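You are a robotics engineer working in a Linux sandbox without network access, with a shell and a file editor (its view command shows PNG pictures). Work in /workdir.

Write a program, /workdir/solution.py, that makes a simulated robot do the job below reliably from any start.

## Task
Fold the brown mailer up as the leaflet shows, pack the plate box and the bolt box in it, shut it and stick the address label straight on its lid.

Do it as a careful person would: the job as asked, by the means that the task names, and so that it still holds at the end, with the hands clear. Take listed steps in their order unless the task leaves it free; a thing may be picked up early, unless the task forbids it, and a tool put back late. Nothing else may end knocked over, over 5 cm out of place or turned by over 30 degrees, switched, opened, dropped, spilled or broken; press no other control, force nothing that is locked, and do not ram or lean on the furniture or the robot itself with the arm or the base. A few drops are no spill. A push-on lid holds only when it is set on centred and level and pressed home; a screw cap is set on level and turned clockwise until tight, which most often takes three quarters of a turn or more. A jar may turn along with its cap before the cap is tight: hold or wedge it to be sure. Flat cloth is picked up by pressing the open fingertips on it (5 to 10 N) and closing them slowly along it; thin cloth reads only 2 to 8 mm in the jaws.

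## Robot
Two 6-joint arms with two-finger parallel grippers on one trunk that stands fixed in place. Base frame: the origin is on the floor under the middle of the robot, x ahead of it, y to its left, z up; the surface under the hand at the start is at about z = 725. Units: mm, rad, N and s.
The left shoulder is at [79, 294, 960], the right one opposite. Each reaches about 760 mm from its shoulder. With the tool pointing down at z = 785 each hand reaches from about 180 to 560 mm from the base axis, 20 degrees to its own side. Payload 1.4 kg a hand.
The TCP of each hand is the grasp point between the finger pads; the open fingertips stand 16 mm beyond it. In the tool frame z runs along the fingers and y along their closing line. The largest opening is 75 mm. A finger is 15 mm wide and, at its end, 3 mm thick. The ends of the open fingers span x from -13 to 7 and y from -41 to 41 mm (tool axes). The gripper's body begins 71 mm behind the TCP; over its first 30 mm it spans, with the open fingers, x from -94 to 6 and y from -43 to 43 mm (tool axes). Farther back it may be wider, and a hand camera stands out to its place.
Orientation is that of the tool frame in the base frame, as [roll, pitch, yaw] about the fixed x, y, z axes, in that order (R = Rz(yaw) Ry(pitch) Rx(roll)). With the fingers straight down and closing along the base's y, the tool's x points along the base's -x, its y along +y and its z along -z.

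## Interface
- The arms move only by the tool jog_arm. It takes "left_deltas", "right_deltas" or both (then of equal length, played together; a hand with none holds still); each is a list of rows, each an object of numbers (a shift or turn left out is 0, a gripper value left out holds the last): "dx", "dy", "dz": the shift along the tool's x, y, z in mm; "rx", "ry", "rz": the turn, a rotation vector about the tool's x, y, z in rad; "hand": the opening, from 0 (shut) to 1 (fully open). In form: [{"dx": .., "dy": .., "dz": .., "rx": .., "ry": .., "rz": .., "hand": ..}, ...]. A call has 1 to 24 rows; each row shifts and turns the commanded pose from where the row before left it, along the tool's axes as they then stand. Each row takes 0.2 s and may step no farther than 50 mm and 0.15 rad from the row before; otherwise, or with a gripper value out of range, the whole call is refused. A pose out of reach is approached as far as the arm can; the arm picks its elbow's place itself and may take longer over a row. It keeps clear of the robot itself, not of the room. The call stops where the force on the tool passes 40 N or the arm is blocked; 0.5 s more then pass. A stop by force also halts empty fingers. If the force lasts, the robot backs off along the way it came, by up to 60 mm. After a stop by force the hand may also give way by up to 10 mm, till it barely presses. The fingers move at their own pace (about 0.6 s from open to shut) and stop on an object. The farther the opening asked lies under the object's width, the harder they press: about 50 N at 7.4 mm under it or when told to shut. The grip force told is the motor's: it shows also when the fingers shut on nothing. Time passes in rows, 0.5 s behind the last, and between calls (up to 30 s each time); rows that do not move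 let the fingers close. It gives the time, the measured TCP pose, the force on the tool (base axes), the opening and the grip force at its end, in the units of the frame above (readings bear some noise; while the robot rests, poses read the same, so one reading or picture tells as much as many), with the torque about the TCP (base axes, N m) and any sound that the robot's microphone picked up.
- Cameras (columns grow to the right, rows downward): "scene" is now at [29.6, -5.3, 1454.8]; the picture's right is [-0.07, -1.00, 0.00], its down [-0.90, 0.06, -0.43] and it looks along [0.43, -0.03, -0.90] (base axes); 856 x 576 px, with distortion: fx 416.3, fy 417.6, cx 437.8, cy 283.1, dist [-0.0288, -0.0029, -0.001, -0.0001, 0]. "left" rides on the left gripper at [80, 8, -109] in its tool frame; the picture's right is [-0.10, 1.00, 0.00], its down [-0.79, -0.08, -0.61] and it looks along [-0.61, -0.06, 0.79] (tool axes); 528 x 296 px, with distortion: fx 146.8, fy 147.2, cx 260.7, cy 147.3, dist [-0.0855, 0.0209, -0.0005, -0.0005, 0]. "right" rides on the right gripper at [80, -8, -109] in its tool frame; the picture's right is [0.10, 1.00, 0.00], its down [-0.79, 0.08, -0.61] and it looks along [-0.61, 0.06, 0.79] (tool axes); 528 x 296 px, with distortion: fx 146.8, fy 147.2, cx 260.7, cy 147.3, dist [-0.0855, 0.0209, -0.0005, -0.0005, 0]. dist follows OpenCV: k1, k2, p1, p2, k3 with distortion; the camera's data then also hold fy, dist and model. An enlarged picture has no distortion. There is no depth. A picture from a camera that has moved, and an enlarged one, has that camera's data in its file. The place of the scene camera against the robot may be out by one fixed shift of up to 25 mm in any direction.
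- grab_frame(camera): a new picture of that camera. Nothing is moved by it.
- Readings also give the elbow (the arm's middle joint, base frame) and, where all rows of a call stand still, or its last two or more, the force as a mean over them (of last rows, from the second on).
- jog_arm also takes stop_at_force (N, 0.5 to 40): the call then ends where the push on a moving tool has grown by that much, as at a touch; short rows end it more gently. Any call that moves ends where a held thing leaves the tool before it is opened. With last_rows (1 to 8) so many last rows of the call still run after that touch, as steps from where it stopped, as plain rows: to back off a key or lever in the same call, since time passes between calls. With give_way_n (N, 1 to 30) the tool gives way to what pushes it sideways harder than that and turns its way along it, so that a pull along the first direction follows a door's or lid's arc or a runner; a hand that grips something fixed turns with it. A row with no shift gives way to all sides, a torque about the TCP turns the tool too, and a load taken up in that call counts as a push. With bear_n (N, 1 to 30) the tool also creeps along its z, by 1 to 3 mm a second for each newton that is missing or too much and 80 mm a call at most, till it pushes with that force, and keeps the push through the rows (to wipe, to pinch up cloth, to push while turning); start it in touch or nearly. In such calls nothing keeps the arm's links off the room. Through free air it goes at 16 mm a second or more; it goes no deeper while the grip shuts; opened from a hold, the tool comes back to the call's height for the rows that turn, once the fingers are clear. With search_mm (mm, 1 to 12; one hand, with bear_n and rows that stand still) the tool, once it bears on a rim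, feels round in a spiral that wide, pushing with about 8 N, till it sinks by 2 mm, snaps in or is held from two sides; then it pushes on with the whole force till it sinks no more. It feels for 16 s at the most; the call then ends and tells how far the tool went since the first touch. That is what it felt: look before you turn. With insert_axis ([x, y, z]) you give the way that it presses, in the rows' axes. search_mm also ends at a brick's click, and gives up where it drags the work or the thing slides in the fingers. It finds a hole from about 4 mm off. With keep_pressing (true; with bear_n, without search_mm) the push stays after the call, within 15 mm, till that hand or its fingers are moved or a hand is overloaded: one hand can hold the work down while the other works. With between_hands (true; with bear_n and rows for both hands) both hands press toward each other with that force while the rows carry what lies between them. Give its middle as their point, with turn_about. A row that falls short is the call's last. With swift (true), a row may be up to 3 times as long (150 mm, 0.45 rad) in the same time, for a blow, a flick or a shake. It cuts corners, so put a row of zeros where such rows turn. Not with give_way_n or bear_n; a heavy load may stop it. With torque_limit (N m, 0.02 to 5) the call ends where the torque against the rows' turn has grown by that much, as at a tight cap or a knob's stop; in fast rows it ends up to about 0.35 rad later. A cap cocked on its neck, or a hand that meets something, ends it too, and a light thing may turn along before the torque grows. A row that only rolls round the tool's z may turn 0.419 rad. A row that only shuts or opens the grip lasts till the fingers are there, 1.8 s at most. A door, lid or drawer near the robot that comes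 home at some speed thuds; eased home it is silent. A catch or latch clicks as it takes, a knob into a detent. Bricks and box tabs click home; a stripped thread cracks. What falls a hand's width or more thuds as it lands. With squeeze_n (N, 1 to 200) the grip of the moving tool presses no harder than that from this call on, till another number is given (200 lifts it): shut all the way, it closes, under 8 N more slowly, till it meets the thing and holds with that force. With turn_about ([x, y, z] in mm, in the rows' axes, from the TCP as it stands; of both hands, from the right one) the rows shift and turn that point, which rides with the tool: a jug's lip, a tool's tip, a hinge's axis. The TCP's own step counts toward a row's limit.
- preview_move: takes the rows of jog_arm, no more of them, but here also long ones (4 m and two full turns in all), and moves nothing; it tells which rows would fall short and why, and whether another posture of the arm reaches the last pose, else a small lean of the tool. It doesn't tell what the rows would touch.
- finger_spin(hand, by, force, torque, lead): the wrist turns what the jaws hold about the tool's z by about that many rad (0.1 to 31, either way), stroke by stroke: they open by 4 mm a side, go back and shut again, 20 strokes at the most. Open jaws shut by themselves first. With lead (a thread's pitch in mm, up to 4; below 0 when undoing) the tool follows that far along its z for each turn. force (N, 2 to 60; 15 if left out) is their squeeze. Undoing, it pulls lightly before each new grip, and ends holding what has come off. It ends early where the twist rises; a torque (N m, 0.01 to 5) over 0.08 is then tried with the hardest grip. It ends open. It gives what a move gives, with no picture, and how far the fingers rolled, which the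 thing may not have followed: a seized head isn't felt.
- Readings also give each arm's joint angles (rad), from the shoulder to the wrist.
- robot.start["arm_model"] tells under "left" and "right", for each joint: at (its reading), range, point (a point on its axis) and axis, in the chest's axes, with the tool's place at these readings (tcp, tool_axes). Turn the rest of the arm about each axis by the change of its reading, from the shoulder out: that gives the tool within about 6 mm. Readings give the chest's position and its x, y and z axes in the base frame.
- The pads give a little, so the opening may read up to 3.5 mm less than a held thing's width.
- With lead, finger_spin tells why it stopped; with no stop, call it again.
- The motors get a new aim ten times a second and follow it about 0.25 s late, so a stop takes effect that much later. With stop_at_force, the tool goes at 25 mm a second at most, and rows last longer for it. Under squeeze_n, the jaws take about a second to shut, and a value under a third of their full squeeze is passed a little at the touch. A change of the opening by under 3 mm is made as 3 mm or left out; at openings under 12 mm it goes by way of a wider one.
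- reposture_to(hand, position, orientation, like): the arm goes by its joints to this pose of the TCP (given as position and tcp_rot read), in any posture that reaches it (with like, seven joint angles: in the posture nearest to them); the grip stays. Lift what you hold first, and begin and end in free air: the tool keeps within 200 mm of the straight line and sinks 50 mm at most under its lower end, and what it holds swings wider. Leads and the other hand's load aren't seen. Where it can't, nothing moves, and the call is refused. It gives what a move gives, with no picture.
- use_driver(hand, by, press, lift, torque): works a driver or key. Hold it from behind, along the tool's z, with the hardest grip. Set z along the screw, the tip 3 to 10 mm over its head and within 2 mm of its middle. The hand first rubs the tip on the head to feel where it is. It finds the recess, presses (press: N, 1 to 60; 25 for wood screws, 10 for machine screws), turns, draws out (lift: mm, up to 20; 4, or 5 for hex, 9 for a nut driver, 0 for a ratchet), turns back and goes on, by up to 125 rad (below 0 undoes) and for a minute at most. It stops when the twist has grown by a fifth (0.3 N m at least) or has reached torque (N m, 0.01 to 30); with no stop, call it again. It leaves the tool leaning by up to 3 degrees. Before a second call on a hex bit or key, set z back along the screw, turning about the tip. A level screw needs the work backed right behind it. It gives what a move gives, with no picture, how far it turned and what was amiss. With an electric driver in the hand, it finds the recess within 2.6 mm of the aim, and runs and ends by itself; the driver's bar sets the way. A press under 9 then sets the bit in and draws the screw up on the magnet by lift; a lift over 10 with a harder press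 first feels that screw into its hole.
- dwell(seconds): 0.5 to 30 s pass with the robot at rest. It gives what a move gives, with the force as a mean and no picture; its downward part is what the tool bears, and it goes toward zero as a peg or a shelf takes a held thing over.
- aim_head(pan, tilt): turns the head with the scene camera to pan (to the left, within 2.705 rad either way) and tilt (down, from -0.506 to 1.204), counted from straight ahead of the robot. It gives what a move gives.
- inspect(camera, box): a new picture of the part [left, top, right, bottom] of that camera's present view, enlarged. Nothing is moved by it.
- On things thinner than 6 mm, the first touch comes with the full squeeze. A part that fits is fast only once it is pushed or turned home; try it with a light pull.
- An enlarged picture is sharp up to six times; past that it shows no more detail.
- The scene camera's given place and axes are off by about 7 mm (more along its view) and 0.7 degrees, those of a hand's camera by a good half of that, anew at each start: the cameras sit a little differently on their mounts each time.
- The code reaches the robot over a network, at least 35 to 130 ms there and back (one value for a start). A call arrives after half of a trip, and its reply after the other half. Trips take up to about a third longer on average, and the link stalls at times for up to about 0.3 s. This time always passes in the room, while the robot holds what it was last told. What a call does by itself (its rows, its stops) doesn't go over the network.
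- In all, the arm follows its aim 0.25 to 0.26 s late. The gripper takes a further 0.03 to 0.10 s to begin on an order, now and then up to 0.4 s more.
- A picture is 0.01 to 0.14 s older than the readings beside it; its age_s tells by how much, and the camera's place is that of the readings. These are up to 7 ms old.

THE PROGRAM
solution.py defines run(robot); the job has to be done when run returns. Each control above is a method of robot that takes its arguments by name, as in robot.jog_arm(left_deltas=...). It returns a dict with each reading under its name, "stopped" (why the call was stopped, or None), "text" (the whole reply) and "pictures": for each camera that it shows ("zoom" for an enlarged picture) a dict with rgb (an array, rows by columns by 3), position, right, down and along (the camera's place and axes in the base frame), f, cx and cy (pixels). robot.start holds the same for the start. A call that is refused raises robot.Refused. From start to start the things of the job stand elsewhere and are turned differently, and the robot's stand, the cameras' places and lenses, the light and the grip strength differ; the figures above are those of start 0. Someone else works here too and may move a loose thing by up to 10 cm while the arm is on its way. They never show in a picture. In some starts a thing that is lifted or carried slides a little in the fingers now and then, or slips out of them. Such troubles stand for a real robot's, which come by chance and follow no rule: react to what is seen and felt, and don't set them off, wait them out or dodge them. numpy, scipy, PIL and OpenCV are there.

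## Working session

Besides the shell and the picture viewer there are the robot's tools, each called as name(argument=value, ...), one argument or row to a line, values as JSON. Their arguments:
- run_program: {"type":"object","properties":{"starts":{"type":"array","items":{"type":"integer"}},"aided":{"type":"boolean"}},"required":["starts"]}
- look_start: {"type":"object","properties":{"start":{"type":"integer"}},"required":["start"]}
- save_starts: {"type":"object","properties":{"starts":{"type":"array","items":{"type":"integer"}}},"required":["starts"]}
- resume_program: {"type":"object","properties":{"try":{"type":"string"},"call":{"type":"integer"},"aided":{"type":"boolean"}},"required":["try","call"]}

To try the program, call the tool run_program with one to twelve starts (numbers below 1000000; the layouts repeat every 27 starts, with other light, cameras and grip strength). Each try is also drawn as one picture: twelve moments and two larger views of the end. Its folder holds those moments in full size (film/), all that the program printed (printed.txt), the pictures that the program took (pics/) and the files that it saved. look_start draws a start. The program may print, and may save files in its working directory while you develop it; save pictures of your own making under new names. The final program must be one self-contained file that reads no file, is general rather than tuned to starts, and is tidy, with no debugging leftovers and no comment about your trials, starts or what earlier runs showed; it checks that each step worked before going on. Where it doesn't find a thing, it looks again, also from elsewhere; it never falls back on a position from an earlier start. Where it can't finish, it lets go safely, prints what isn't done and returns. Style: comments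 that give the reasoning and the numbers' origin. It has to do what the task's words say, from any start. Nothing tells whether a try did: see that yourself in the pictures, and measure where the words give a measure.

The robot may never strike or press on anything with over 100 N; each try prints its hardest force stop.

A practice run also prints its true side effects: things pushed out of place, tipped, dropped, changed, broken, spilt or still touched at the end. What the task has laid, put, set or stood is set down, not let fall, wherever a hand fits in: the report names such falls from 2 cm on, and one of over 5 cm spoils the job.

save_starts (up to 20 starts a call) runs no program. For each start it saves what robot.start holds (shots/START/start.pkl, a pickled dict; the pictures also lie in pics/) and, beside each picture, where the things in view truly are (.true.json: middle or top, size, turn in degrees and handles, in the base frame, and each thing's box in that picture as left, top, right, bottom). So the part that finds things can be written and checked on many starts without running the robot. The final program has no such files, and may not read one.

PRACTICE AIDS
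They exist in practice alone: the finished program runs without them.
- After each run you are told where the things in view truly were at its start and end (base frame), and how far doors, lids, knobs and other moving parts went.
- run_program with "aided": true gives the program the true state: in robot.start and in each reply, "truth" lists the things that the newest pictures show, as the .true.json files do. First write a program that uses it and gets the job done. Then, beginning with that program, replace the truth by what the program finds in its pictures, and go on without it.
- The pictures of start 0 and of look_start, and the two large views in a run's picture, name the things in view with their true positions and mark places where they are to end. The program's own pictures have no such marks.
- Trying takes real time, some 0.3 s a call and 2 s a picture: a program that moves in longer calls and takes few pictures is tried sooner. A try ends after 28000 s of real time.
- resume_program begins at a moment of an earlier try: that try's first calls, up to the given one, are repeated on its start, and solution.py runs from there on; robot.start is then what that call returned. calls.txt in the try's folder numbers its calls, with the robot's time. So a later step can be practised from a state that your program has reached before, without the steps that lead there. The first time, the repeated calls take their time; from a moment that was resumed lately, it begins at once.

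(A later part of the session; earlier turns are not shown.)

View /workdir/runs/138_start121/film.png

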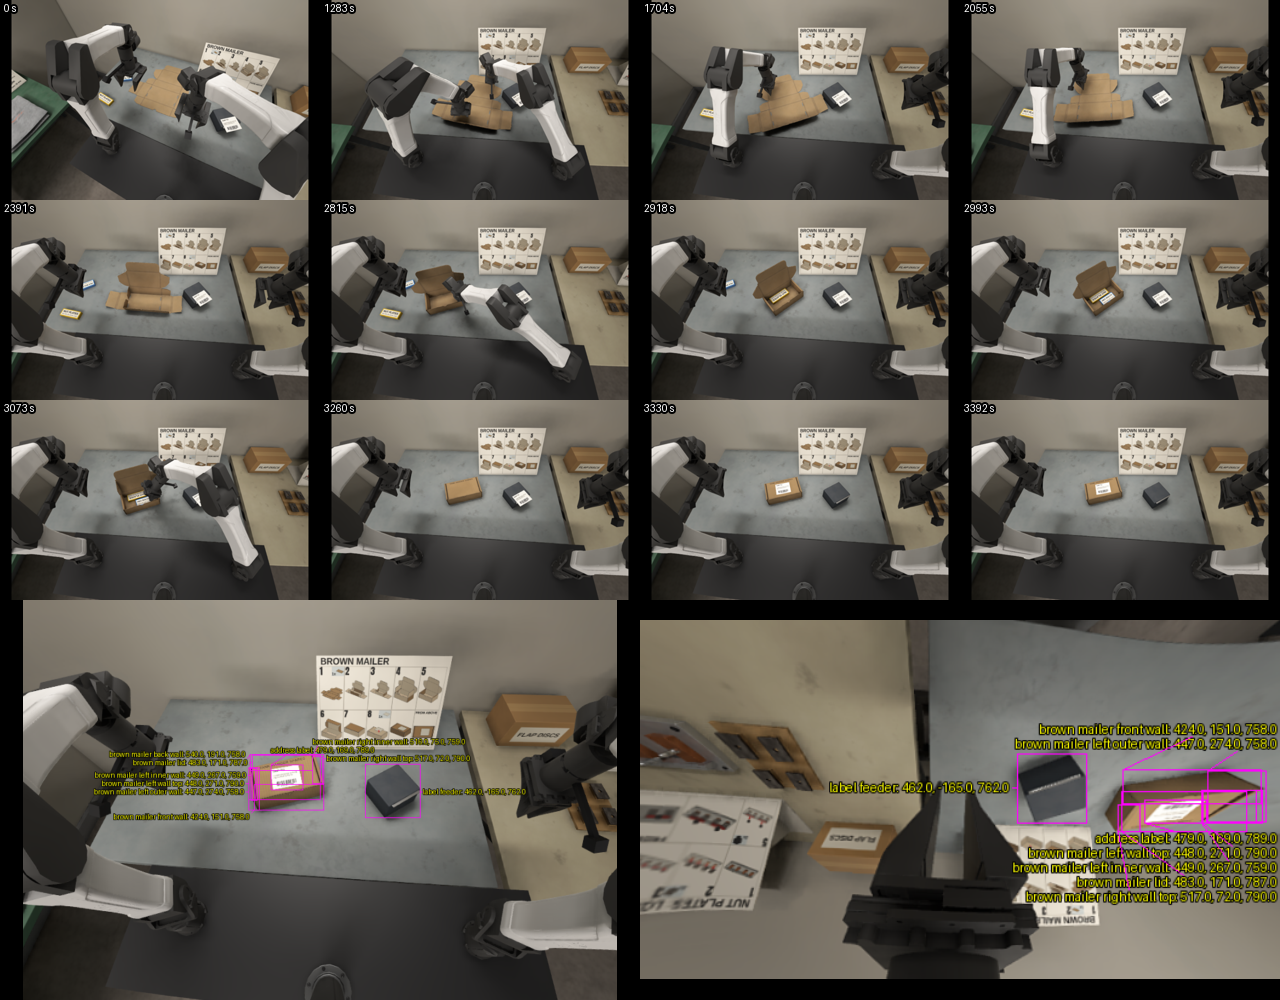

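```bash
cd /workdir; grep -v -E "travel|approach|true/seen|slide|slid|route|look share" runs/138_start121/log.txt | awk '/1583s back wall stand/{f=1} f' | cut -c1-150 | head -60; cat src/m_job.py
```

```text
== 1583s back wall stand RETRY
   arrange from [335. 102.] -97 worth [-217. -186. -226.] to [350.  80.] -66 worth 9
   arrange from [330. 119.] -72 worth [-125.  -66. -156.] to [350.  80.] -66 worth 9
   arrange from [334. 122.] -67 worth [-195. -115. -297.] to [350.  80.] -66 worth 9
   arrange from [338. 124.] -66 worth [-105. -142. -320.] to [350.  80.] -66 worth 9
   arrange from [340. 124.] -65 worth [-120. -147. -320.] to [350.  80.] -66 worth 9
   arrange from [342. 124.] -65 worth [-130. -155. -320.] to [350.  80.] -66 worth 9
   arrange from [342. 124.] -65 worth [-132. -156. -320.] to [350.  80.] -66 worth 9
   arrange from [342. 123.] -64 worth [-134. -148. -320.] to [350.  80.] -66 worth 9
   arranged [320. 105.] -65 worth [-170.    2. -178.]
   holder left score 10 at [-76. -12.   3.] z [  2.  -1. -10.] x [ 8. -5.  2.]
   arrange from [320. 106.] -65 worth [-155.] to [385. 280.] -93 worth 22
   arrange from [344. 213.] -82 worth [-24.] to [385. 280.] -93 worth 22
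   arranged [383. 273.] -91 worth [20.]
   holder left score 12 at [ -5. -17.   3.] z [ 2.  4. -9.] x [-5. -8. -4.]
   holder left score -57 at [-160.  -19.    3.] z [ 4.  0. -9.] x [9. 0. 4.]
== 2169s left side wall locked
   arrange from [382. 274.] -92 worth [-181.] to [410. 160.] -90 worth 22
   arrange from [410. 174.] -90 worth [-10.] to [410. 160.] -90 worth 22
   arranged [410. 161.] -90 worth [22.]
== 2248s left back ear folded i
   holder right score 17 at [133.   0.   3.] z [  0.   0. -10.] x [10.  0.  0.]
   pusher cost 238 0/39/-114 -20/39/-134 0/52/-110 0/52/-96 0/52/-96 0/52/-96 16/52/-80 33/52/-63 33/52/-63 49/52/-47 49/52/-47 65/52/-31 65/52/-31 65
== 2291s left front ear folded 
   pusher cost 28 55/26/-7 60/39/-6 60/39/-6 60/39/-6 60/39/-6 55/26/-7 28/26/-15 0/26/-22 0/26/-22 0/26/-22 0/26/-22 0/26/-22 0/26/-22 0/26/-22
== 2318s left wing is in the wa
   pusher cost 0 55/26/12 55/26/12 55/26/12 55/26/12 55/26/12
== 2340s back wall has sunk
   pusher cost 268 28/65/28 13/78/73 13/78/13 14/65/-27 14/65/-49
== 2361s front wall has sunk
   pusher cost 9 103/13/163 111/26/154 111/26/154 111/26/154 111/26/154
== 2391s left side roll
   arranged [412. 162.] -90 worth [21.]
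   holder right score 17 at [88.  0.  3.] z [ -2.   0. -10.] x [10. -0. -2.]
2452s stopped in row 3 (left hand): the arm was blocked; the commanded pose is now the measured one
2484s stopped in row 3 (left hand): the arm was blocked; the commanded pose is now the measured one
2498s heard: click, click
   reset right
2520s stopped in row 6 (left hand): the arm was blocked; the commanded pose is now the measured one
   reset right
== 2537s right side wall locked
   arrange from [422. 156.] -92 worth [-61.] to [430. 213.] -90 worth 26
   arranged [430. 206.] -90 worth [23.]
== 2551s right back ear folded 
   pusher cost 112 160/39/-102 180/52/-84 180/52/-84 180/52/-84 164/52/-87 147/52/-103 131/52/-120 115/52/-119 115/52/-96 115/52/-96 115/52/-96 115/52
== 2584s right front ear folded
   pusher cost 84 160/39/-118 131/52/-133 131/52/-133 131/52/-133 131/52/-133 131/52/-133 131/52/-133 131/52/-133 131/52/-133 131/52/-133 147/52/-117 
== 2614s right side roll
   arrange from [433. 207.] -89 worth [-74.] to [395. 267.] -69 worth 18
   arranged [395. 264.] -69 worth [18.]
2652s stopped in row 4 (right hand): the held thing left the tool; the commanded pose is now the measured one
2681s stopped in row 3 (right hand): the arm was blocked; the commanded pose is now the measured one
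2700s stopped in row 4 (right hand): the arm was blocked; the commanded pose is now the measured one
2723s stopped in row 3 (right hand): the arm was blocked; the commanded pose is now the measured one
2739s stopped in row 15 (right hand): the arm was blocked; the commanded pose is now the measured one
2763s stopped in row 3 (right hand): the arm was blocked; the commanded pose is now the measured one
2779s heard: click, click stopped in row 18 (right hand): the arm was blocked; the commanded pose is now the measured one
   reset left
== 2815s plate box packed
   arranged [406. 280.] -68 worth [-40.  23.  19.  22.  -3.  13.]


# ---------------------------------------------------------------- the job

# Where fingertips may stand on the card: x from, to, y from, to.
BASE = (-100, 100, -58, 58)
LID = ("lid", "tuck", "left wing", "right wing")
FLAPS = {"left": (-168, -110, -58, 58), "right": (110, 168, -58, 58)}


# A thing in a hand: the thing as a block in the tool's frame, the aim that puts it back, and how it is to be laid.
Carried = namedtuple("Carried", "hand held origin manner")


def stack(aims):
    return np.array([a.tcp for a in aims]), np.array([a.R for a in aims])


def together(*works):
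    return {hand: sum((work.get(hand, []) for work in works), []) for hand in HANDS if any(hand in work for work in works)}


def apart(a, b):
    """How far two frames differ (mm), with a degree as the 2 mm that it makes at the box's corners."""
    return np.linalg.norm(a.origin - b.origin) + 2 * abs(wrap(a.yaw - b.yaw))


def sweep(name, low, high, step=20):
    return [{name: angle} for angle in np.arange(low, high + 1, step)]


class Job:
    def __init__(self, robot):
        self.robot, self.rig = robot, Rig(robot)
        self.table, self.edge = 725.0, 0.0
        self.mailer, self.angles = None, dict.fromkeys(CREASES, np.float64(0))
        self.blocks, self.things = {}, {}
        self.holding, self.carried, self.locked, self.packed, self.tried = None, None, set(), set(), []
        self.random = np.random.default_rng(1)
        self.scene, self.scene_error = robot.start["pictures"]["scene"], (np.eye(3), np.zeros(3))

    # ------------------------------------------------------------ looking

    def view(self, camera, points=None, hidden_by=None):
        """A new picture; with `points` an enlarged one of the part that shows them."""
        rig = self.rig
        error = self.scene_error if camera == "scene" else rig.camera_error(camera, rig.read(camera))
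        balls = [arm_balls(rig.arms[h], *rig.pose(h), rig.opening(h), loaded=False) for h in HANDS]
        balls = np.vstack([b[0] for b in balls]), np.concatenate([b[1] for b in balls])
        if points is None:
            picture = self.robot.grab_frame(camera=camera)["pictures"][camera]
            self.scene = picture if camera == "scene" else self.scene
        else:
            whole = View(self.scene, balls, error)
            pixels = whole.project(points)
            low, high = np.maximum(pixels.min(0) - 20, 0), np.minimum(pixels.max(0) + 20, whole.size - 1)
            picture = self.robot.inspect(camera=camera, box=[int(v) for v in (*low, *high)])["pictures"]["zoom"]
        return View(picture, balls, error, hidden_by)

    def search(self, view):
        """Searches the whole view for the mailer, first within 60 degrees of its last turn; a shut box only
        there, as it looks the same either way round. Gives its place and the share of its outline that shows."""
        turns = [] if self.mailer is None else [self.mailer.yaw + np.arange(-60, 61, 4)]
        best = None, -1
        for yaws in turns + [range(-180, 180, 4)] * int(self.bent("lid") < 45):
            card = Card(locate_card(view, self.angles, self.table, yaws), self.angles)
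            card, found, _ = fit_card([view], card, {"place": (15, 4), "camera": (3, 0.3), "back": 3}, (8, 6, 4, 3, 3))
            self.note(f"search {share(found):.2f} {card.frame.origin} {card.frame.yaw:.0f}")
            best = max(best, (card.frame, share(found)), key=lambda option: option[1])
            if best[1] > 0.5:
                break
        return best

    def find_mailer(self):
        """Searches with the hands out of the way, and with the head turned otherwise if that is not enough."""
        for pan, tilt in ((0.08, 1.05), (0.08, 0.9), (-0.3, 1.05), (0.45, 1.05)):
            self.robot.aim_head(pan=pan, tilt=tilt)
            frame, matched = self.search(self.view("scene"))
            if matched > 0.5:
                self.mailer = frame
                return
        raise GiveUp("the mailer is not to be seen")

    def approach(self, hand, aim):
        """Takes the hand to an aim in the mailer's frame. A mailer that no hand holds may be moved meanwhile."""
        self.travel(hand, aim.placed(self.mailer))
        if self.holding or self.dry:
            return
        view = self.view("scene")
        here = share(fit_card([view], Card(self.mailer, self.angles), {"place": (1.5, 0.5)}, (3, 3))[1])
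        self.note(f"approach {here:.2f}")
        if here < 0.6:
            frame, there = self.search(view)
            moved = there > here + 0.1 and apart(frame, self.mailer) > 8
            self.mailer = frame if moved else self.mailer
            if moved or here < 0.3:
                raise Blocked("the mailer is not where it was")

    def look(self, *doubts, place=(6, 2)):
        """Measures the mailer anew. Each doubt is a list of shapes that some creases may have by now;
        `place` says how far (mm, degrees) it may have moved. Gives the share of its outline that was found."""
        region = self.mailer(np.vstack([card_points({**self.angles, **shape}) for shapes in ([{}], *doubts) for shape in shapes]))
        view = self.view("scene", np.vstack([region + 20 * way for way in np.r_[np.eye(3), -np.eye(3)][[0, 1, 3, 4]]]))
        slack = {"place": place, "camera": (0.7, 0.1), **{name: 2.5 for name in CREASES if name not in locked_shape(self.locked)}}
        card, found, _ = fit_card([view], Card(self.mailer, self.angles), slack, (40, 30, 20, 12, 8, 5, 4, 4))
        for shapes in doubts:
            card = likeliest(view, card, shapes)
        if doubts:
            card, found, _ = fit_card([view], card, {**slack, "place": (3, 1)}, (8, 5, 4, 4))
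        self.note(f"look share {share(found):.2f} moved {self.mailer.local(card.frame.origin)[:2]} {card.frame.yaw - self.mailer.yaw:.1f}")
        self.shown(view, card, doubts)
        self.mailer, self.angles = card.frame, {**card.angles, **locked_shape(self.locked)}
        return share(found)

    def shown(self, view, card, doubts):
        pass

    def viewpoints(self, hand, count):
        """Poses over the blank whose pictures show much of its outline, with the wrist as varied as can be."""
        random, tree, outline = self.random, self.obstacles(), self.mailer(card_points({}))
        options = []
        while len(options) < 150:
            R = pointing(random.uniform(-180, 180), random.uniform(0, 55), random.uniform(-180, 180))
            aim = Aim(self.mailer(random.uniform(-200, 200), random.uniform(-130, 250), random.uniform(60, 140)), R, 0)
            # The hand's camera sits 80 mm out and 109 mm back, and looks 38 degrees across the fingers.
            sight = unit(outline - aim.tcp - R @ vec(80, 0, -109)) @ R
            shown = (np.abs(sight @ vec(0.79, 0, 0.61)) < 0.85 * (sight @ vec(-0.61, 0, 0.79))) & (sight[:, 0] > -0.85)
            if shown.mean() > 0.55 and self.reach(hand, [aim]) > 0.2 and self.clearance(hand, [aim], tree)[0] > 50:
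                options.append(aim)
        joints = self.rig.arms[hand].solve(*stack(options))[0]
        chosen = [int(np.argmax([a.point[2] - 200 * a.R[2, 2] for a in options]))]
        while len(chosen) < count:
            chosen.append(np.linalg.norm(joints[:, None] - joints[chosen], axis=2).min(1).argmax())
        return [options[chosen[0]]] + [options[i] for i in sorted(chosen[1:], key=lambda i: joints[i, 5])]

    def touch_spot(self, hand):
        """Where the hand reaches the blank best; if it hardly does, a spot on the bare table near it."""
        spots = [(x, 0, CARD) for x in range(-200, 201, 25)] + [(x, y, CARD) for x in (-70, 0, 70) for y in range(-90, 271, 30)]
        spots += [(x, y, 0) for x in range(-450, 451, 50) for y in range(-350, 551, 50)]
        aims = [Aim(self.mailer(*spot), pointing(0, 0, 180), 0) for spot in spots]
        bare = np.array([spot[2] == 0 for spot in spots])
        room = np.min([100 * self.rig.margin(hand, *stack(aims)), [aim.point[0] - self.edge - 15 for aim in aims],
                       2 * self.clearance(hand, aims, self.obstacles(card=False), table=False) - 20], 0)
        off_card = self.obstacles().query([aim.point for aim in aims])[0] - 15
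        return aims[np.where(bare, np.minimum(np.minimum(room, off_card), 20) - np.linalg.norm(spots, axis=1) / 100, room).argmax()]

    def calibrate(self):
        """Lets each hand look at the flat blank and touch it. Tells whether the blank lay still meanwhile."""
        calibration, first = Calibration(self.rig, self.mailer), self.mailer
        for hand in HANDS:
            count = 0
            for aim in self.viewpoints(hand, 8):
                self.travel(hand, aim)
                self.rig.wait(0.5)
                view = self.view(hand)
                _, found, covariance = fit_card([view], Card(self.mailer, {}), {"camera": (15, 5)}, (25, 25, 16, 12, 8, 5, 4, 3, 3))
                if share(found) > 0.65:
                    calibration.add_view(hand, view, covariance[-6:, -6:])
                    self.mailer, count = calibration.frame(), count + 1
            if count < 5:
                return False
            # Pictures leave some doubt how far the camera is behind the fingertips; a touch settles it.
            spot = self.touch_spot(hand)
            self.travel(hand, spot.moved(25 * UP))
            # They are right to 4 mm, so a hand that stops higher up has met something else.
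            if self.rig.touch(hand, spot) < spot.point[2] + 5:
                calibration.add_touch(hand, spot.point[2])
                self.mailer = calibration.frame()
            self.let_go(hand)
            self.park()
        if apart(self.search(self.view("scene"))[0], first) > 5:
            return False
        view = self.view("scene", self.mailer(card_points({})))
        fit_card([view], Card(self.mailer, {}), {"camera": (15, 1)}, (40, 30, 16, 12, 8, 5, 4, 3, 3))
        self.scene_error = view.error()
        self.note(f"calibrated misses {np.array([np.linalg.norm(m(calibration.found)) for m, _ in calibration.shots]) * 10} scene {view.eye - view.told[0]} {calibration.found * 10}")
        return True

    # ------------------------------------------------------------ getting about

    def obstacles(self, card=True):
        clouds = list(self.things.values()) + ([self.mailer(card_points(self.angles))] if card and self.mailer is not None else [])
        return cKDTree(np.vstack(clouds + [np.zeros(3)]))

    def clearance(self, hand, aims, tree, table=True):
        """For each aim the arm's least distance from things, table, robot and other arm."""
        opening = self.rig.opening(hand) if aims[-1].opening is None else aims[-1].opening
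        centres, radii = balls = arm_balls(self.rig.arms[hand], *stack(aims), opening)
        free = np.minimum(tree.query(centres)[0] - 3, centres[..., 2] - self.table + 20 * (not table)) - radii
        return np.minimum(free.min(-1), gap(balls, self.rig.balls(OTHER[hand])) - 15)

    def reach(self, hand, aims):
        return self.rig.margin(hand, *stack(aims)).min()

    def room(self, hand, aims, names):
        """How much room (mm) aims in the mailer's frame leave to things and to the named panels.
        The distance from the arm's limits counts too, with 100 mm for a radian."""
        arm, aims = self.rig.arms[hand], [a.placed(self.mailer) for a in aims]
        tree = cKDTree(np.vstack([self.mailer(card_points(self.angles, names)), *self.things.values()]))
        commands = map(np.array, zip(*[arm.command(a) for a in aims]))
        balls = [arm_balls(arm, a.tcp, a.R, a.opening) for a in aims]
        free = min((tree.query(centres)[0] - radii).min() for centres, radii in balls)
        return min(free, 100 * self.reach(hand, aims), 100 * self.rig.margin(hand, *commands).min())

    def home(self, hand, aside=400):
        return Aim(vec(300, -SIDE[hand] * aside, self.table + 230), pointing(0, 10, 180), self.rig.aims[hand].opening)

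    def park(self, aside=400):
        """Takes the hands that hold nothing to the sides, where they hide nothing."""
        for hand in HANDS:
            if hand != self.holding:
                self.travel(hand, self.home(hand, aside))

    def travel(self, hand, goal):
        """Takes a hand that is clear of everything to `goal`. Where something is in the way, three
        waypoints (near the start, halfway, near the goal) are shifted at random till it is passed."""
        rig, random = self.rig, np.random.default_rng(0)
        if np.linalg.norm(goal.point - rig.aims[hand].point) < 1 and np.allclose(goal.R, rig.aims[hand].R):
            return
        tree = self.obstacles()
        start = Aim(rig.aims[hand].point, rig.aims[hand].R, goal.opening, at=rig.aims[hand].at)
        direct = rig.glide(hand, start, goal)
        anchors = start, direct[(len(direct) - 1) // 2], goal
        # Wanted are 20 mm of room, and 0.06 rad to the joints' limits; less will do near an end that has less.
        wants = lambda path: np.c_[20 - self.clearance(hand, path, tree), 300 * (0.06 - rig.margin(hand, *stack(path)))]
        first, last = wants([start, goal]) + 1

        def rate(shifts):
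            stops = [start] + [a.moved(shift) for a, shift in zip(anchors, shifts) if shift.any()] + [goal]
            path = [a for one, two in zip(stops, stops[1:]) for a in rig.glide(hand, one, two)]
            gone = np.arange(len(path))[:, None] * (1.5, 5)
            lack = np.maximum(wants(path) - np.maximum(np.maximum(first - gone, last - gone[::-1]), 0), 0).sum(1)
            return lack.sum() + 3 * lack.max() + 0.01 * np.abs(shifts).sum(), lack.max(), shifts, path
        best = rate(np.zeros((3, 3)))
        for attempt in range(400):
            if best[1] < 0.5 + attempt / 100:
                break
            change = random.normal((0, 0, 0.5), 1, (3, 3)) * random.choice((10, 30, 60)) * (random.random((3, 1)) < 0.6)
            best = min(best, rate(best[2] * (random.random() > 0.1) + change), key=lambda option: option[0])
        self.note(f"travel {hand} attempt {attempt} lack {best[1]:.0f} ends {first} {last}")
        rig.go({hand: best[3]}, step=45, swing=0.145)
        # In free air a hand whose command is known comes within 4 mm of its aim.
        if hand in rig.adrift or np.linalg.norm(rig.tip(hand, goal.at) - goal.point) > 8:
            self.note(f"reset {hand}")
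            rig.reset(hand)
            rig.go({hand: goal})

    def note(self, *text):
        pass
```

```bash
cd /workdir; cat src/e_things.py | sed -n 1,140p; grep -n "def card_points" -B12 -A12 src/b_mailer.py; cat dryall.sh drysum.py; nproc
```

```text
# ---------------------------------------------------------------- seeing the boxes and the label

# Length, width and height (mm), measured off rectified pictures.
SIZES = {"plate box": (125, 46, 20), "bolt box": (95, 50, 19), "label": (90, 75, 0)}
# The label lies on top of its feeder: the feeder's size, and how far its middle is behind the label's.
FEEDER, FEEDER_BEHIND = (120, 118, 75), 46


class Block:
    """A cuboid: its middle, its axes and its size along them."""

    def __init__(self, centre, R, size):
        self.centre, self.R, self.size = np.asarray(centre, float), R, np.asarray(size, float)

    def __call__(self, *p):
        return self.centre + np.asarray(p[0] if len(p) == 1 else p, float) @ self.R.T

    @property
    def yaw(self):
        return np.degrees(np.arctan2(self.R[1, 0], self.R[0, 0]))

    def points(self, pitch=10):
        grid = np.meshgrid(*[np.linspace(-a / 2, a / 2, int(a / pitch) + 2) for a in self.size])
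        return self(np.stack(grid, -1).reshape(-1, 3))

    def rim(self, view):
        """Points on the outline as the view shows it: places, pixels, outward normals, the edges' numbers."""
        eye, rows = (view.eye - self.centre) @ self.R, []
        for number, (a, signs) in enumerate(itertools.product(range(3), itertools.product((-1, 1), repeat=2))):
            middle = np.insert(signs, a, 0) * self.size / 2
            facing = np.delete(np.insert(signs, a, 0) * (eye - middle) > 0, a)
            if facing[0] != facing[1]:
                way = np.eye(3)[a]
                rows += [(*(middle + t * way), *way, number) for t in np.arange(3 - self.size[a] / 2, self.size[a] / 2 - 2, 3)]
        rows = np.array(rows)
        rows = rows[view.shows(self(rows[:, :3]))]
        points = self(rows[:, :3])
        pixels = view.project(points)
        normals = unit(view.project(points + rows[:, 3:6] @ self.R.T) - pixels + 1e-9)[:, ::-1] * (1, -1)
        normals *= np.sign(((pixels - view.project(self.centre)) * normals).sum(1, keepdims=True))
        return points, pixels, normals, rows[:, 6].astype(int)


def tint(view, name):
    """A picture in which the named thing is about 1 higher than table and card."""
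    r, g, b = np.moveaxis(view.rgb, -1, 0)
    if name == "label":
        return np.log(view.rgb.min(-1) + 20) / 0.5
    if name == "label on card":
        # By hue, its print makes no edges.
        return -view.warm / 0.17
    return (2 * g - r - b if name == "plate box" else b - r) / (r + g + b + 30) / 0.17


def fit_block(view, name, block, slack, reaches=(12, 8, 5, 3, 2, 2)):
    """Fits a block to the thing's outline. `slack` says how far it may shift (mm) along and turn (degrees)
    about its own axes, `reaches` how far edges are sought (mm). Returns the block, the share of the shown
    outline that was found, and the share of the whole outline that is."""
    # Blur makes a bright outline look wider; that is the seventh unknown, in pixels.
    image, prior, moved = tint(view, name), np.r_[slack, 0.7] + 1e-4, np.zeros(7)
    for reach in reaches:
        points, pixels, normals, _ = block.rim(view)
        if len(points) < 12:
            return block, 0.0, 0.0
        slope = view.gradient(points, normals)
        scale = np.linalg.norm(slope, axis=1)
        reach = int(max(reach * np.median(scale), 3))
        offset, height = peaks(-view.profiles(image, pixels, normals, reach) / 0.12, reach)
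        noise = np.hypot(0.4, 0.5 * scale)
        rows = np.c_[slope @ block.R, np.radians(np.cross(points - block.centre, slope) @ block.R), 0 * scale + 1] / noise[:, None]
        errors, step = (offset - moved[6]) / noise, np.zeros(7)
        for spread in np.linspace(reach / np.median(noise) / 2, 1.5, 5):
            weight = 0.25 * (height > 1) / (1 + ((errors - rows @ step) / spread) ** 2) ** 2
            step = np.linalg.solve((rows.T * weight) @ rows + np.diag(prior ** -2.0), (rows.T * weight) @ errors - moved / prior ** 2)
        moved += step
        block = Block(block(step[:3]), block.R @ turn(np.radians(step[3:6])), block.size)
    found = (height > 1) & (np.abs(errors) < 3)
    return block, found.mean(), found.sum() * 3 / (2 * block.size.sum())


def locate_thing(view, name, floor, size=None):
    """Searches the view for the named thing, lying level on the height `floor`. Gives None if it does not show."""
    size = vec(*(size or SIZES[name]))
    chart = Map(view, floor + size[2] * 0.6, 2.5)
    image = view.sample(tint(view, name), view.project(chart.points))
    if not chart.seen.any():
        return None
    level = np.median(image[chart.seen]) + (0.6 if name == "label" else 0.3)
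    mask = cv2.morphologyEx(((image > level) & chart.seen).astype(np.uint8), cv2.MORPH_CLOSE, np.ones((3, 3)))
    best = 0.45, None
    for outline in cv2.findContours(mask, cv2.RETR_EXTERNAL, cv2.CHAIN_APPROX_NONE)[0]:
        (column, row), sides, angle = cv2.minAreaRect(outline)
        if not 0.3 < np.prod(sides) * chart.cell ** 2 / np.prod(size[:2]) < 2.5:
            continue
        centre = vec(*(Map.LOW + chart.cell * vec(row, column)), floor + size[2] / 2)
        for spin in (0, 90, -12, 12):
            guess = Block(centre, yawed(spin - angle + 90 * (sides[0] > sides[1])), size)
            block, matched, whole = fit_block(view, name, guess, (20, 20, 0, 0, 0, 20), (20, 14, 8, 5, 3, 2, 2))
            if name == "label":
                block = upright_label(view, block)
            if block is not None and matched > 0.7 and whole > best[0]:
                best = whole, block
    return best[1]


def upright_label(view, block):
    """Turns the block so that its y runs from the barcode to the address; None if it has no barcode."""
    bands = block(np.array([[(x, y, 0) for x in range(-28, 29, 2) for y in ys] for ys in ((-22, -18, -14), (14, 18, 22), (-35, -34, -33))]))
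    low, high, margin = view.sample(view.light, view.project(bands)).mean(1)
    # The barcode is half black, the band opposite to it nearly blank.
    if abs(high - low) < 0.15 or min(low, high) > margin - 0.15:
        return None
    return Block(block.centre, block.R @ yawed(180 * (high < low)), block.size)


def locate_edge(view, z):
    """The x of the table's near edge: there the picture darkens towards the robot over most of its width."""
    x, y = np.meshgrid(np.arange(120, 380, 3.0), np.arange(-450, 600, 10.0), indexing="ij")
    light = view.sample(view.light, view.project(np.stack([x, y, 0 * x + z], -1)))
    # Other such lines belong to the floor and the robot's stand, which are much darker than the table.
    score = (np.clip(light[4:] - light[:-4], 0, 0.3) * (light[4:] > np.median(light[-10:], 0) - 0.5)).mean(1)
    return x[score.argmax() + 2, 0]


def locate_leaflet(view, z):
    """Points on a fence round the leaflet. It is brighter than the table, and between table and card in hue."""
    chart = Map(view, z, 5)
    plain = chart.middle & (chart.warm < np.percentile(chart.warm[chart.middle], 35) + 0.03)
    warm, white = [image - np.median(image[plain]) for image in (chart.warm, chart.rgb.min(-1))]
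    mask = ((warm > 0.012) & (warm < 0.07) & (white > 0) & chart.seen & (chart.points[..., 0] > 550)).astype(np.uint8)
    mask = cv2.morphologyEx(cv2.morphologyEx(mask, cv2.MORPH_CLOSE, np.ones((3, 3))), cv2.MORPH_OPEN, np.ones((3, 3)))
    outlines = [o for o in cv2.findContours(mask, cv2.RETR_EXTERNAL, cv2.CHAIN_APPROX_NONE)[0] if cv2.contourArea(o) > 300]
    cells = np.vstack([np.zeros((0, 2), int)] + [o[::2, 0] for o in outlines])
    return np.vstack([chart.points[cells[:, 1], cells[:, 0]] + height * UP for height in (0, 40, 80)])
93-    outline = np.array(outline, np.float32)
94-    low, high = outline.min(0), outline.max(0)
95-    grid = [(x, y) for x in np.arange(low[0], high[0], pitch) for y in np.arange(low[1], high[1], pitch)]
96-    points = [p for p in grid if cv2.pointPolygonTest(outline, (float(p[0]), float(p[1])), True) > 3]
97-    for a, b in zip(outline, np.roll(outline, -1, 0)):
98-        points += list(np.linspace(a, b, int(np.linalg.norm(b - a) / pitch) + 1, endpoint=False))
99-    return np.c_[np.array(points), np.zeros(len(points))]
100-
101-
102-SAMPLES = {name: _samples(panel[3]) for name, panel in PANELS.items()}
103-
104-
105:def card_points(angles, names=PANELS):
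106-    """Points all over the folded card (mailer frame)."""
107-    poses = panel_poses(angles)
108-    return np.vstack([SAMPLES[name] @ poses[name][0].T + poses[name][1] for name in names])
#!/bin/bash
cd /workdir; cp solution.py tmp/sol_dry.py; mkdir -p tmp/dryout; rm -f tmp/dryout/*
export SOL=/workdir/tmp/sol_dry.py OMP_NUM_THREADS=1 OPENBLAS_NUM_THREADS=1
printf "%s\n" ${STARTS:-$(seq 0 26)} | xargs -P ${P:-2} -I{} sh -c "nice python3 dry.py {} '==|WARN|arrange|slide|route|grip|pusher cost|attempt [0-9]{3}|NEAR.*(box|feeder|leaflet)|holder' > tmp/dryout/{}.txt 2>&1"
echo done > tmp/dryout/done
import re,sys,collections
for n in (map(int,sys.argv[1:]) if sys.argv[1:] else range(27)):
    L=open(f'tmp/dryout/{n}.txt').read().split('\n'); out=[]; step=''; ns=0; seen=set()
    def add(t):
        if (step,t[:4]) not in seen: seen.add((step,t[:4])); out.append(f'{step}:{t}')
    for l in L:
        if l.startswith('=='): step=''.join(w[0] for w in l.split()[2:5])
        if 'Error' in l or 'GiveUp(' in l and 'raise' not in l: out.append(l[:80])
        m=re.search(r'arranged .* worth \[(.*)\]',l)
        if m:
            w=max(map(float,m[1].split()))
            if w<13: add(f'worth{w:.0f}')
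        if re.match(r' +slide',l): ns+=1
        m=re.search(r'route cost \d+ space (-?\d+)',l)
        if m and int(m[1])<12: add(f'route{m[1]}')
        m=re.search(r'pusher cost (\w+)',l)
        if m and float(m[1])>400: add(f'push{m[1]}')
        m=re.search(r'holder \w+ free (-?\d+) apart (-?\d+)',l)
        if m and (int(m[1])<-2 or int(m[2])<9): add(f'hold{m[1]}/{m[2]}')
        m=re.search(r'grip \w+ box .*\[(.*)\]',l)
        if m and min(map(float,m[1].split()))<3: add('grip'+','.join(m[1].replace('.','').split()))
        m=re.match(r'WARN (\w+):\d+ \w+ margin (\S+) cmd (\S+) gap (\S+)',l)
        if m and (min(float(m[2]),float(m[3]))<0.02 or int(m[4])<10): add(f'W{m[1]}')
        m=re.match(r'NEAR (\w+) \w+ (.*) (-?\d+) \d+',l)
        if m and m[1]!='pick' and int(m[3])<5 and 'label' not in m[2]: out.append(f'N:{m[1]}/{m[2][:5]}{m[3]}')
    print(n,f'sl{ns}',*out)
2
```

```bash
cd /workdir; for d in runs/137_* runs/138_*; do n=${d##*start}; echo "$d L$((n%27)) slides $(grep -c 'arrange from' $d/log.txt) tight-goals: $(grep 'arrange from' $d/log.txt | sed -E 's/.* to (.*)/\1/' | uniq -c | awk '$NF<14' | tr -s ' ' | tr '\n' ';') tight routes: $(grep 'route cost' $d/log.txt | awk '$NF<6' | wc -l)"; done; sed -n 1,75p src/p_pack.py
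```

```text
runs/137_start54 L0 slides 11 tight-goals:  tight routes: 0
runs/137_start57 L3 slides 0 tight-goals:  tight routes: 0
runs/137_start58 L4 slides 52 tight-goals:  6 [430. 253.] -63 worth 10; 11 [355. 20.] -90 worth 3; tight routes: 13
runs/137_start64 L10 slides 6 tight-goals:  tight routes: 0
runs/137_start65 L11 slides 20 tight-goals:  3 [405. 80.] -87 worth 11; tight routes: 8
runs/137_start66 L12 slides 9 tight-goals:  tight routes: 1
runs/137_start69 L15 slides 20 tight-goals:  2 [395. 127.] -85 worth 11; tight routes: 1
runs/137_start70 L16 slides 12 tight-goals:  2 [425. 240.] -109 worth 12; tight routes: 0
runs/137_start71 L17 slides 9 tight-goals:  tight routes: 0
runs/137_start72 L18 slides 16 tight-goals:  tight routes: 3
runs/137_start76 L22 slides 10 tight-goals:  tight routes: 0
runs/137_start78 L24 slides 9 tight-goals:  tight routes: 1
runs/138_start109 L1 slides 15 tight-goals:  tight routes: 1
runs/138_start110 L2 slides 12 tight-goals:  1 [335. 73.] -74 worth 11; tight routes: 0
runs/138_start111 L3 slides 14 tight-goals:  1 [375. -47.] -98 worth 10; tight routes: 5
runs/138_start113 L5 slides 12 tight-goals:  tight routes: 0
runs/138_start115 L7 slides 7 tight-goals:  tight routes: 0
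runs/138_start117 L9 slides 10 tight-goals:  2 [380. -80.] -85 worth 13; tight routes: 2
runs/138_start119 L11 slides 8 tight-goals:  1 [410. 87.] -87 worth 11; tight routes: 0
runs/138_start121 L13 slides 43 tight-goals:  7 [325. 93.] -79 worth 10; 12 [350. -40.] -98 worth 5; 8 [350. 80.] -66 worth 9; tight routes: 27
runs/138_start122 L14 slides 14 tight-goals:  4 [355. 153.] -87 worth 6; tight routes: 0
runs/138_start127 L19 slides 8 tight-goals:  tight routes: 0
runs/138_start128 L20 slides 10 tight-goals:  tight routes: 0
runs/138_start131 L23 slides 14 tight-goals:  tight routes: 0

    # ------------------------------------------------------------ packing

    def remember(self, name, block):
        """Notes where a thing is. What lies in or on the mailer is in nothing's way."""
        self.blocks[name] = block
        self.things.pop(name, None)
        if not self.contains(block):
            self.things[name] = block.points()
            if name == "label":
                self.things["feeder"] = Block(block(0, FEEDER_BEHIND, -FEEDER[2] / 2), block.R, FEEDER).points()

    def contains(self, block):
        return (np.abs(self.mailer.local(block.centre)[:2]) < (100, 60)).all()

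    def sight(self, names, camera="scene"):
        """Looks for the named things. Gives those that the camera does not show."""
        missing, card = [], Card(self.mailer, self.angles)
        view = self.view(camera, hidden_by=card) if names else None
        for name in names:
            block = locate_thing(view, name, self.table + FEEDER[2] * (name == "label"))
            if block is None:
                missing.append(name)
                continue
            if self.contains(block):
                # There it lies on the mailer's floor or lid, and so elsewhere on the same line of sight.
                z = self.table + (LABEL_SPOT[2] if name == "label" else CARD + block.size[2] / 2)
                block = Block(view.on_level(view.project(block.centre), z)[0], block.R, block.size)
            if camera == "scene":
                block = fit_block(self.view(camera, block.points(), card), name, block, (5, 5, 0, 0, 0, 3), (6, 4, 3, 2, 2))[0]
            if name not in self.blocks or np.linalg.norm(block.centre - self.blocks[name].centre) > 4:
                self.note(f"sight {name} {camera} {block.centre} {block.yaw:.1f} local {self.mailer.local(block.centre)} {wrap(2 * (block.yaw - self.mailer.yaw)) / 2:.1f}")
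            self.remember(name, block)
        return missing

    def survey(self, names):
        """Finds the named things, moving the arms out of the camera's way as need be."""
        for aside in (400, 120, 560):
            for hand in {"right" if name == "label" else "left" for name in names} - {self.holding}:
                self.travel(hand, self.home(hand, aside))
            names = self.sight(names)
            if not names:
                return
        for name in names:
            if name not in self.blocks or not self.peep(name):
                raise GiveUp(f"the {name} is not to be seen")

    def peep(self, name):
        """Looks with a hand's camera round where a thing was last seen; the standing lid may hide it."""
        hand = "right" if name == "label" else "left"
        if hand == self.holding:
            self.release()
        tree, upright = self.obstacles(), ATTITUDES[ATTITUDES[:, 2, 2] < -0.85]
        for shift in ((0, 0), (60, 0), (-60, 0), (0, 80), (0, -80)):
            aims = [Aim(self.blocks[name].centre + vec(*shift, height), R, OPEN) for R in upright for height in (90, 140)]
            room = np.minimum(self.clearance(hand, aims, tree), 200 * self.rig.margin(hand, *stack(aims)))
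            if room.max() > 15:
                self.travel(hand, aims[np.argmax(np.minimum(room, 30) - [30 * aim.R[2, 2] for aim in aims])])
                self.rig.wait(0.5)
                if not self.sight([name], hand):
                    return True
        return False

    def shove(self, name, shifts):
        """Draws a box along by a fingertip on its top, by the first of the `shifts` for which the arm has room."""
        block, cloud = self.blocks[name], self.things.pop(name, None)
        tree, top, best = self.obstacles(), block(0, 0, block.size[2] / 2), (-np.inf,)
        fingers = [Aim(top, R, 0, at=fingertip(R, UP, -2)) for R in ATTITUDES[ATTITUDES[:, 2, 2] < -0.6]]
        for shift in shifts:
            steps = np.linspace(0, 1, int(np.linalg.norm(shift) / 25) + 2)[:, None] * shift
            stages = [[aim.moved(step) for aim in fingers] for step in (45 * UP, *steps, shift + 30 * UP)]
            room = np.min([np.minimum(100 * self.rig.margin("left", *stack(aims)), self.clearance("left", aims, tree) + 8) for aims in stages], 0)
            choice = np.argmax(np.minimum(room, 20) - [15 * aim.R[2, 2] for aim in fingers])
            best = max(best, (room[choice], [fingers[choice].moved(step) for step in steps]), key=lambda option: option[0])
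            if best[0] > 12:
```

```bash
cd /workdir; sed -n 88,94p src/b_mailer.py; cat why.py; ls runs/138_start121/*.pkl runs/137_start58/*.pkl | grep -v look; cat dry.py | head -70
```

```text
    R, t = panel_poses(angles)[panel]
    return R @ vec(x, y, -CARD / 2 - behind) + t, R @ UP


def _samples(outline, pitch=8):
    outline = np.array(outline, np.float32)
    low, high = outline.min(0), outline.max(0)
# python3 why.py state.pkl 'python code using job, why(frame, work)'
import sys, os, runpy, pickle, re
sys.path.insert(0, '/workdir'); os.environ['DRY'] = '1'
src = open('/workdir/dry.py').read().split("D='/workdir/tmp/dry'")[0]
G = {}; exec(src, G)
state = os.path.abspath(sys.argv[1]); n = int(re.search(r'start(\d+)', state)[1]) % 27
os.makedirs('/workdir/tmp/why', exist_ok=True); os.chdir('/workdir/tmp/why')
import glob
core = ''.join(open(f).read() for f in sorted(glob.glob('/workdir/src/[a-y]_*.py'))) + open('/workdir/devlayer.py').read()
exec(compile(core, 'core', 'exec'))
job = begin(G['Fake'](n), state)
Job.note = lambda s, *t: print('  ', *t)
def why(frame, work, below=14):
    print('place', frame.origin[:2], f'{frame.yaw:.0f}', 'space+5', job.space(frame[None])[0] + 5)
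    for hand, steps in work.items():
        arm = job.rig.arms[hand]
        for i, step in enumerate(steps):
            aim = step.placed(frame); c, r = arm_balls(arm, aim.tcp, aim.R, step.opening)
            q = arm.solve(aim.tcp, aim.R)[0]
            d = {'margin': 100 * job.rig.margin(hand, aim.tcp, aim.R), 'cmd': 100 * job.rig.margin(hand, *arm.command(aim)) + 4}
            for name, cloud in job.things.items(): d[name] = (cKDTree(cloud - 6 * UP * ('box' in name)).query(c)[0] - r).min()
            d['card'] = (cKDTree(frame(card_points(job.angles))).query(c[-LINKS:])[0] - r[-LINKS:]).min() + 10
            if step.tcp[2] < 25 and step.force[2] < -5: d['edge'] = aim.tcp[0] - job.edge - 25
            low = {k: round(float(v)) for k, v in d.items() if v < below}
            if low: print(' ', hand, i, low, 'q', np.degrees(q))
exec(sys.argv[2])
runs/137_start58/back_wall_has_sunk_606.pkl
runs/137_start58/back_wall_stand_365.pkl
runs/137_start58/bolt_box_packed_883.pkl
runs/137_start58/front_wall_has_sunk_614.pkl
runs/137_start58/front_wall_stand_274.pkl
runs/137_start58/label_on_the_lid_1103.pkl
runs/137_start58/label_pressed_on_1138.pkl
runs/137_start58/left_back_ear_folded_i_580.pkl
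runs/137_start58/left_front_ear_folded__595.pkl
runs/137_start58/left_side_come_off_the_84.pkl
runs/137_start58/left_side_roll_625.pkl
runs/137_start58/left_side_wall_locked_577.pkl
runs/137_start58/left_wing_folded_in_912.pkl
runs/137_start58/lid_shut_1083.pkl
runs/137_start58/plate_box_packed_848.pkl
runs/137_start58/right_back_ear_folded__750.pkl
runs/137_start58/right_front_ear_folded_762.pkl
runs/137_start58/right_side_come_off_th_192.pkl
runs/137_start58/right_side_roll_773.pkl
runs/137_start58/right_side_wall_locked_745.pkl
runs/137_start58/right_wing_folded_in_997.pkl
runs/137_start58/tuck_folded_1072.pkl
runs/138_start121/back_wall_has_sunk_1192.pkl
runs/138_start121/back_wall_stand_353.pkl
runs/138_start121/bolt_box_packed_1519.pkl
runs/138_start121/front_wall_has_sunk_1200.pkl
runs/138_start121/front_wall_stand_200.pkl
runs/138_start121/front_wall_stand_293.pkl
runs/138_start121/label_on_the_lid_1684.pkl
runs/138_start121/label_pressed_on_1725.pkl
runs/138_start121/left_back_ear_folded_i_1156.pkl
runs/138_start121/left_front_ear_folded__1173.pkl
runs/138_start121/left_side_come_off_the_78.pkl
runs/138_start121/left_side_roll_1211.pkl
runs/138_start121/left_side_wall_locked_1108.pkl
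runs/138_start121/left_wing_folded_in_1576.pkl
runs/138_start121/left_wing_is_in_the_wa_1184.pkl
runs/138_start121/lid_shut_1664.pkl
runs/138_start121/plate_box_packed_1482.pkl
runs/138_start121/right_back_ear_folded__1320.pkl
runs/138_start121/right_front_ear_folded_1332.pkl
runs/138_start121/right_side_come_off_th_134.pkl
runs/138_start121/right_side_roll_1343.pkl
runs/138_start121/right_side_wall_locked_1313.pkl
runs/138_start121/right_wing_folded_in_1609.pkl
runs/138_start121/tuck_folded_1654.pkl
import sys,glob,runpy,os,time
sys.path.insert(0,'/workdir')
from dev import *
class Fake:
    class Refused(Exception): pass
    def __init__(s,n):
        s.start=pickle.load(open(f'/workdir/shots/{n}/start.pkl','rb'))
        T={t['name']:t for f in glob.glob(f'/workdir/shots/{n}/pics/*.true.json') for t in json.load(open(f))['things']}
        s.start['truth']=list(T.values()); s.r=dict(s.start); s.r.pop('truth')
        s.c={h:pose(s.r,h) for h in('left','right')}; s.n=0; s.r['text']=''; s.rows=0
    def set(s,c,w):
        s.c=dict(c)
        for h in w: s.r[h+'_gripper_width']=w[h]
    def jog_arm(s,**kw):
        s.n+=1
        for h in s.c:
            for i,w in enumerate(kw.get(h+'_deltas',[])):
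                p,R=s.c[h]; d=A([w.get(a,0) for a in('dx','dy','dz')]); v=A([w.get(a,0) for a in('rx','ry','rz')])
                assert np.linalg.norm(d)<=50 and np.linalg.norm(v)<=.15
                s.c[h]=p+R@d,R@rot(v); s.r['time_s']+=.2
                if 'hand' in w: s.r[h+'_gripper_width']=75*w['hand']
            p=s.c[h][0].copy(); s.r[h+'_position']=list(p); s.r[h+'_tcp_rot']=list(Ro.from_matrix(s.c[h][1]).as_euler('xyz'))
        s.r['time_s']+=.6
        s.sq=kw.get('squeeze_n',getattr(s,'sq',0))
        if s.sq==20: s.r['left_gripper_width']=47
        return dict(s.r)
    def grab_frame(s,camera): return dict(pictures=s.start['pictures'])
    def inspect(s,camera,box): return dict(s.r,pictures={'zoom':s.start['pictures'][camera]})
    def dwell(s,seconds): s.r['time_s']+=seconds; return dict(s.r)
    def reposture_to(s,**k): return dict(s.r)
    def aim_head(s,**k): return dict(s.r)
D='/workdir/tmp/dry'+sys.argv[1]; os.makedirs(D,exist_ok=True); os.chdir(D); os.system('rm -f *'); os.environ['DRY']='1'
f=Fake(int(sys.argv[1])); t=time.time()
try: runpy.run_path(os.environ.get('SOL','/workdir/solution.py'))['run'](f); print('dry ok',f.n,'calls',round(f.r['time_s']),'s; cpu',round(time.time()-t,1))
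finally:
    import re
    pat=sys.argv[2] if len(sys.argv)>2 else 'WARN|holder|attempt [0-9][0-9]'; near={}
    for l in open('log.txt'):
        if not re.search(pat,l): continue
        m=re.match(r'NEAR (\w+):(\d+) (\w+) (.*?) (-?\d+) \[',l)
        if m: k=(m[1],m[3],m[4]); near[k]=min(near.get(k,(99,0)),(int(m[5]),int(m[2])))
        else: print(l.rstrip()[:170])
    for k,v in near.items(): print('NEAR',*k,*v)
```

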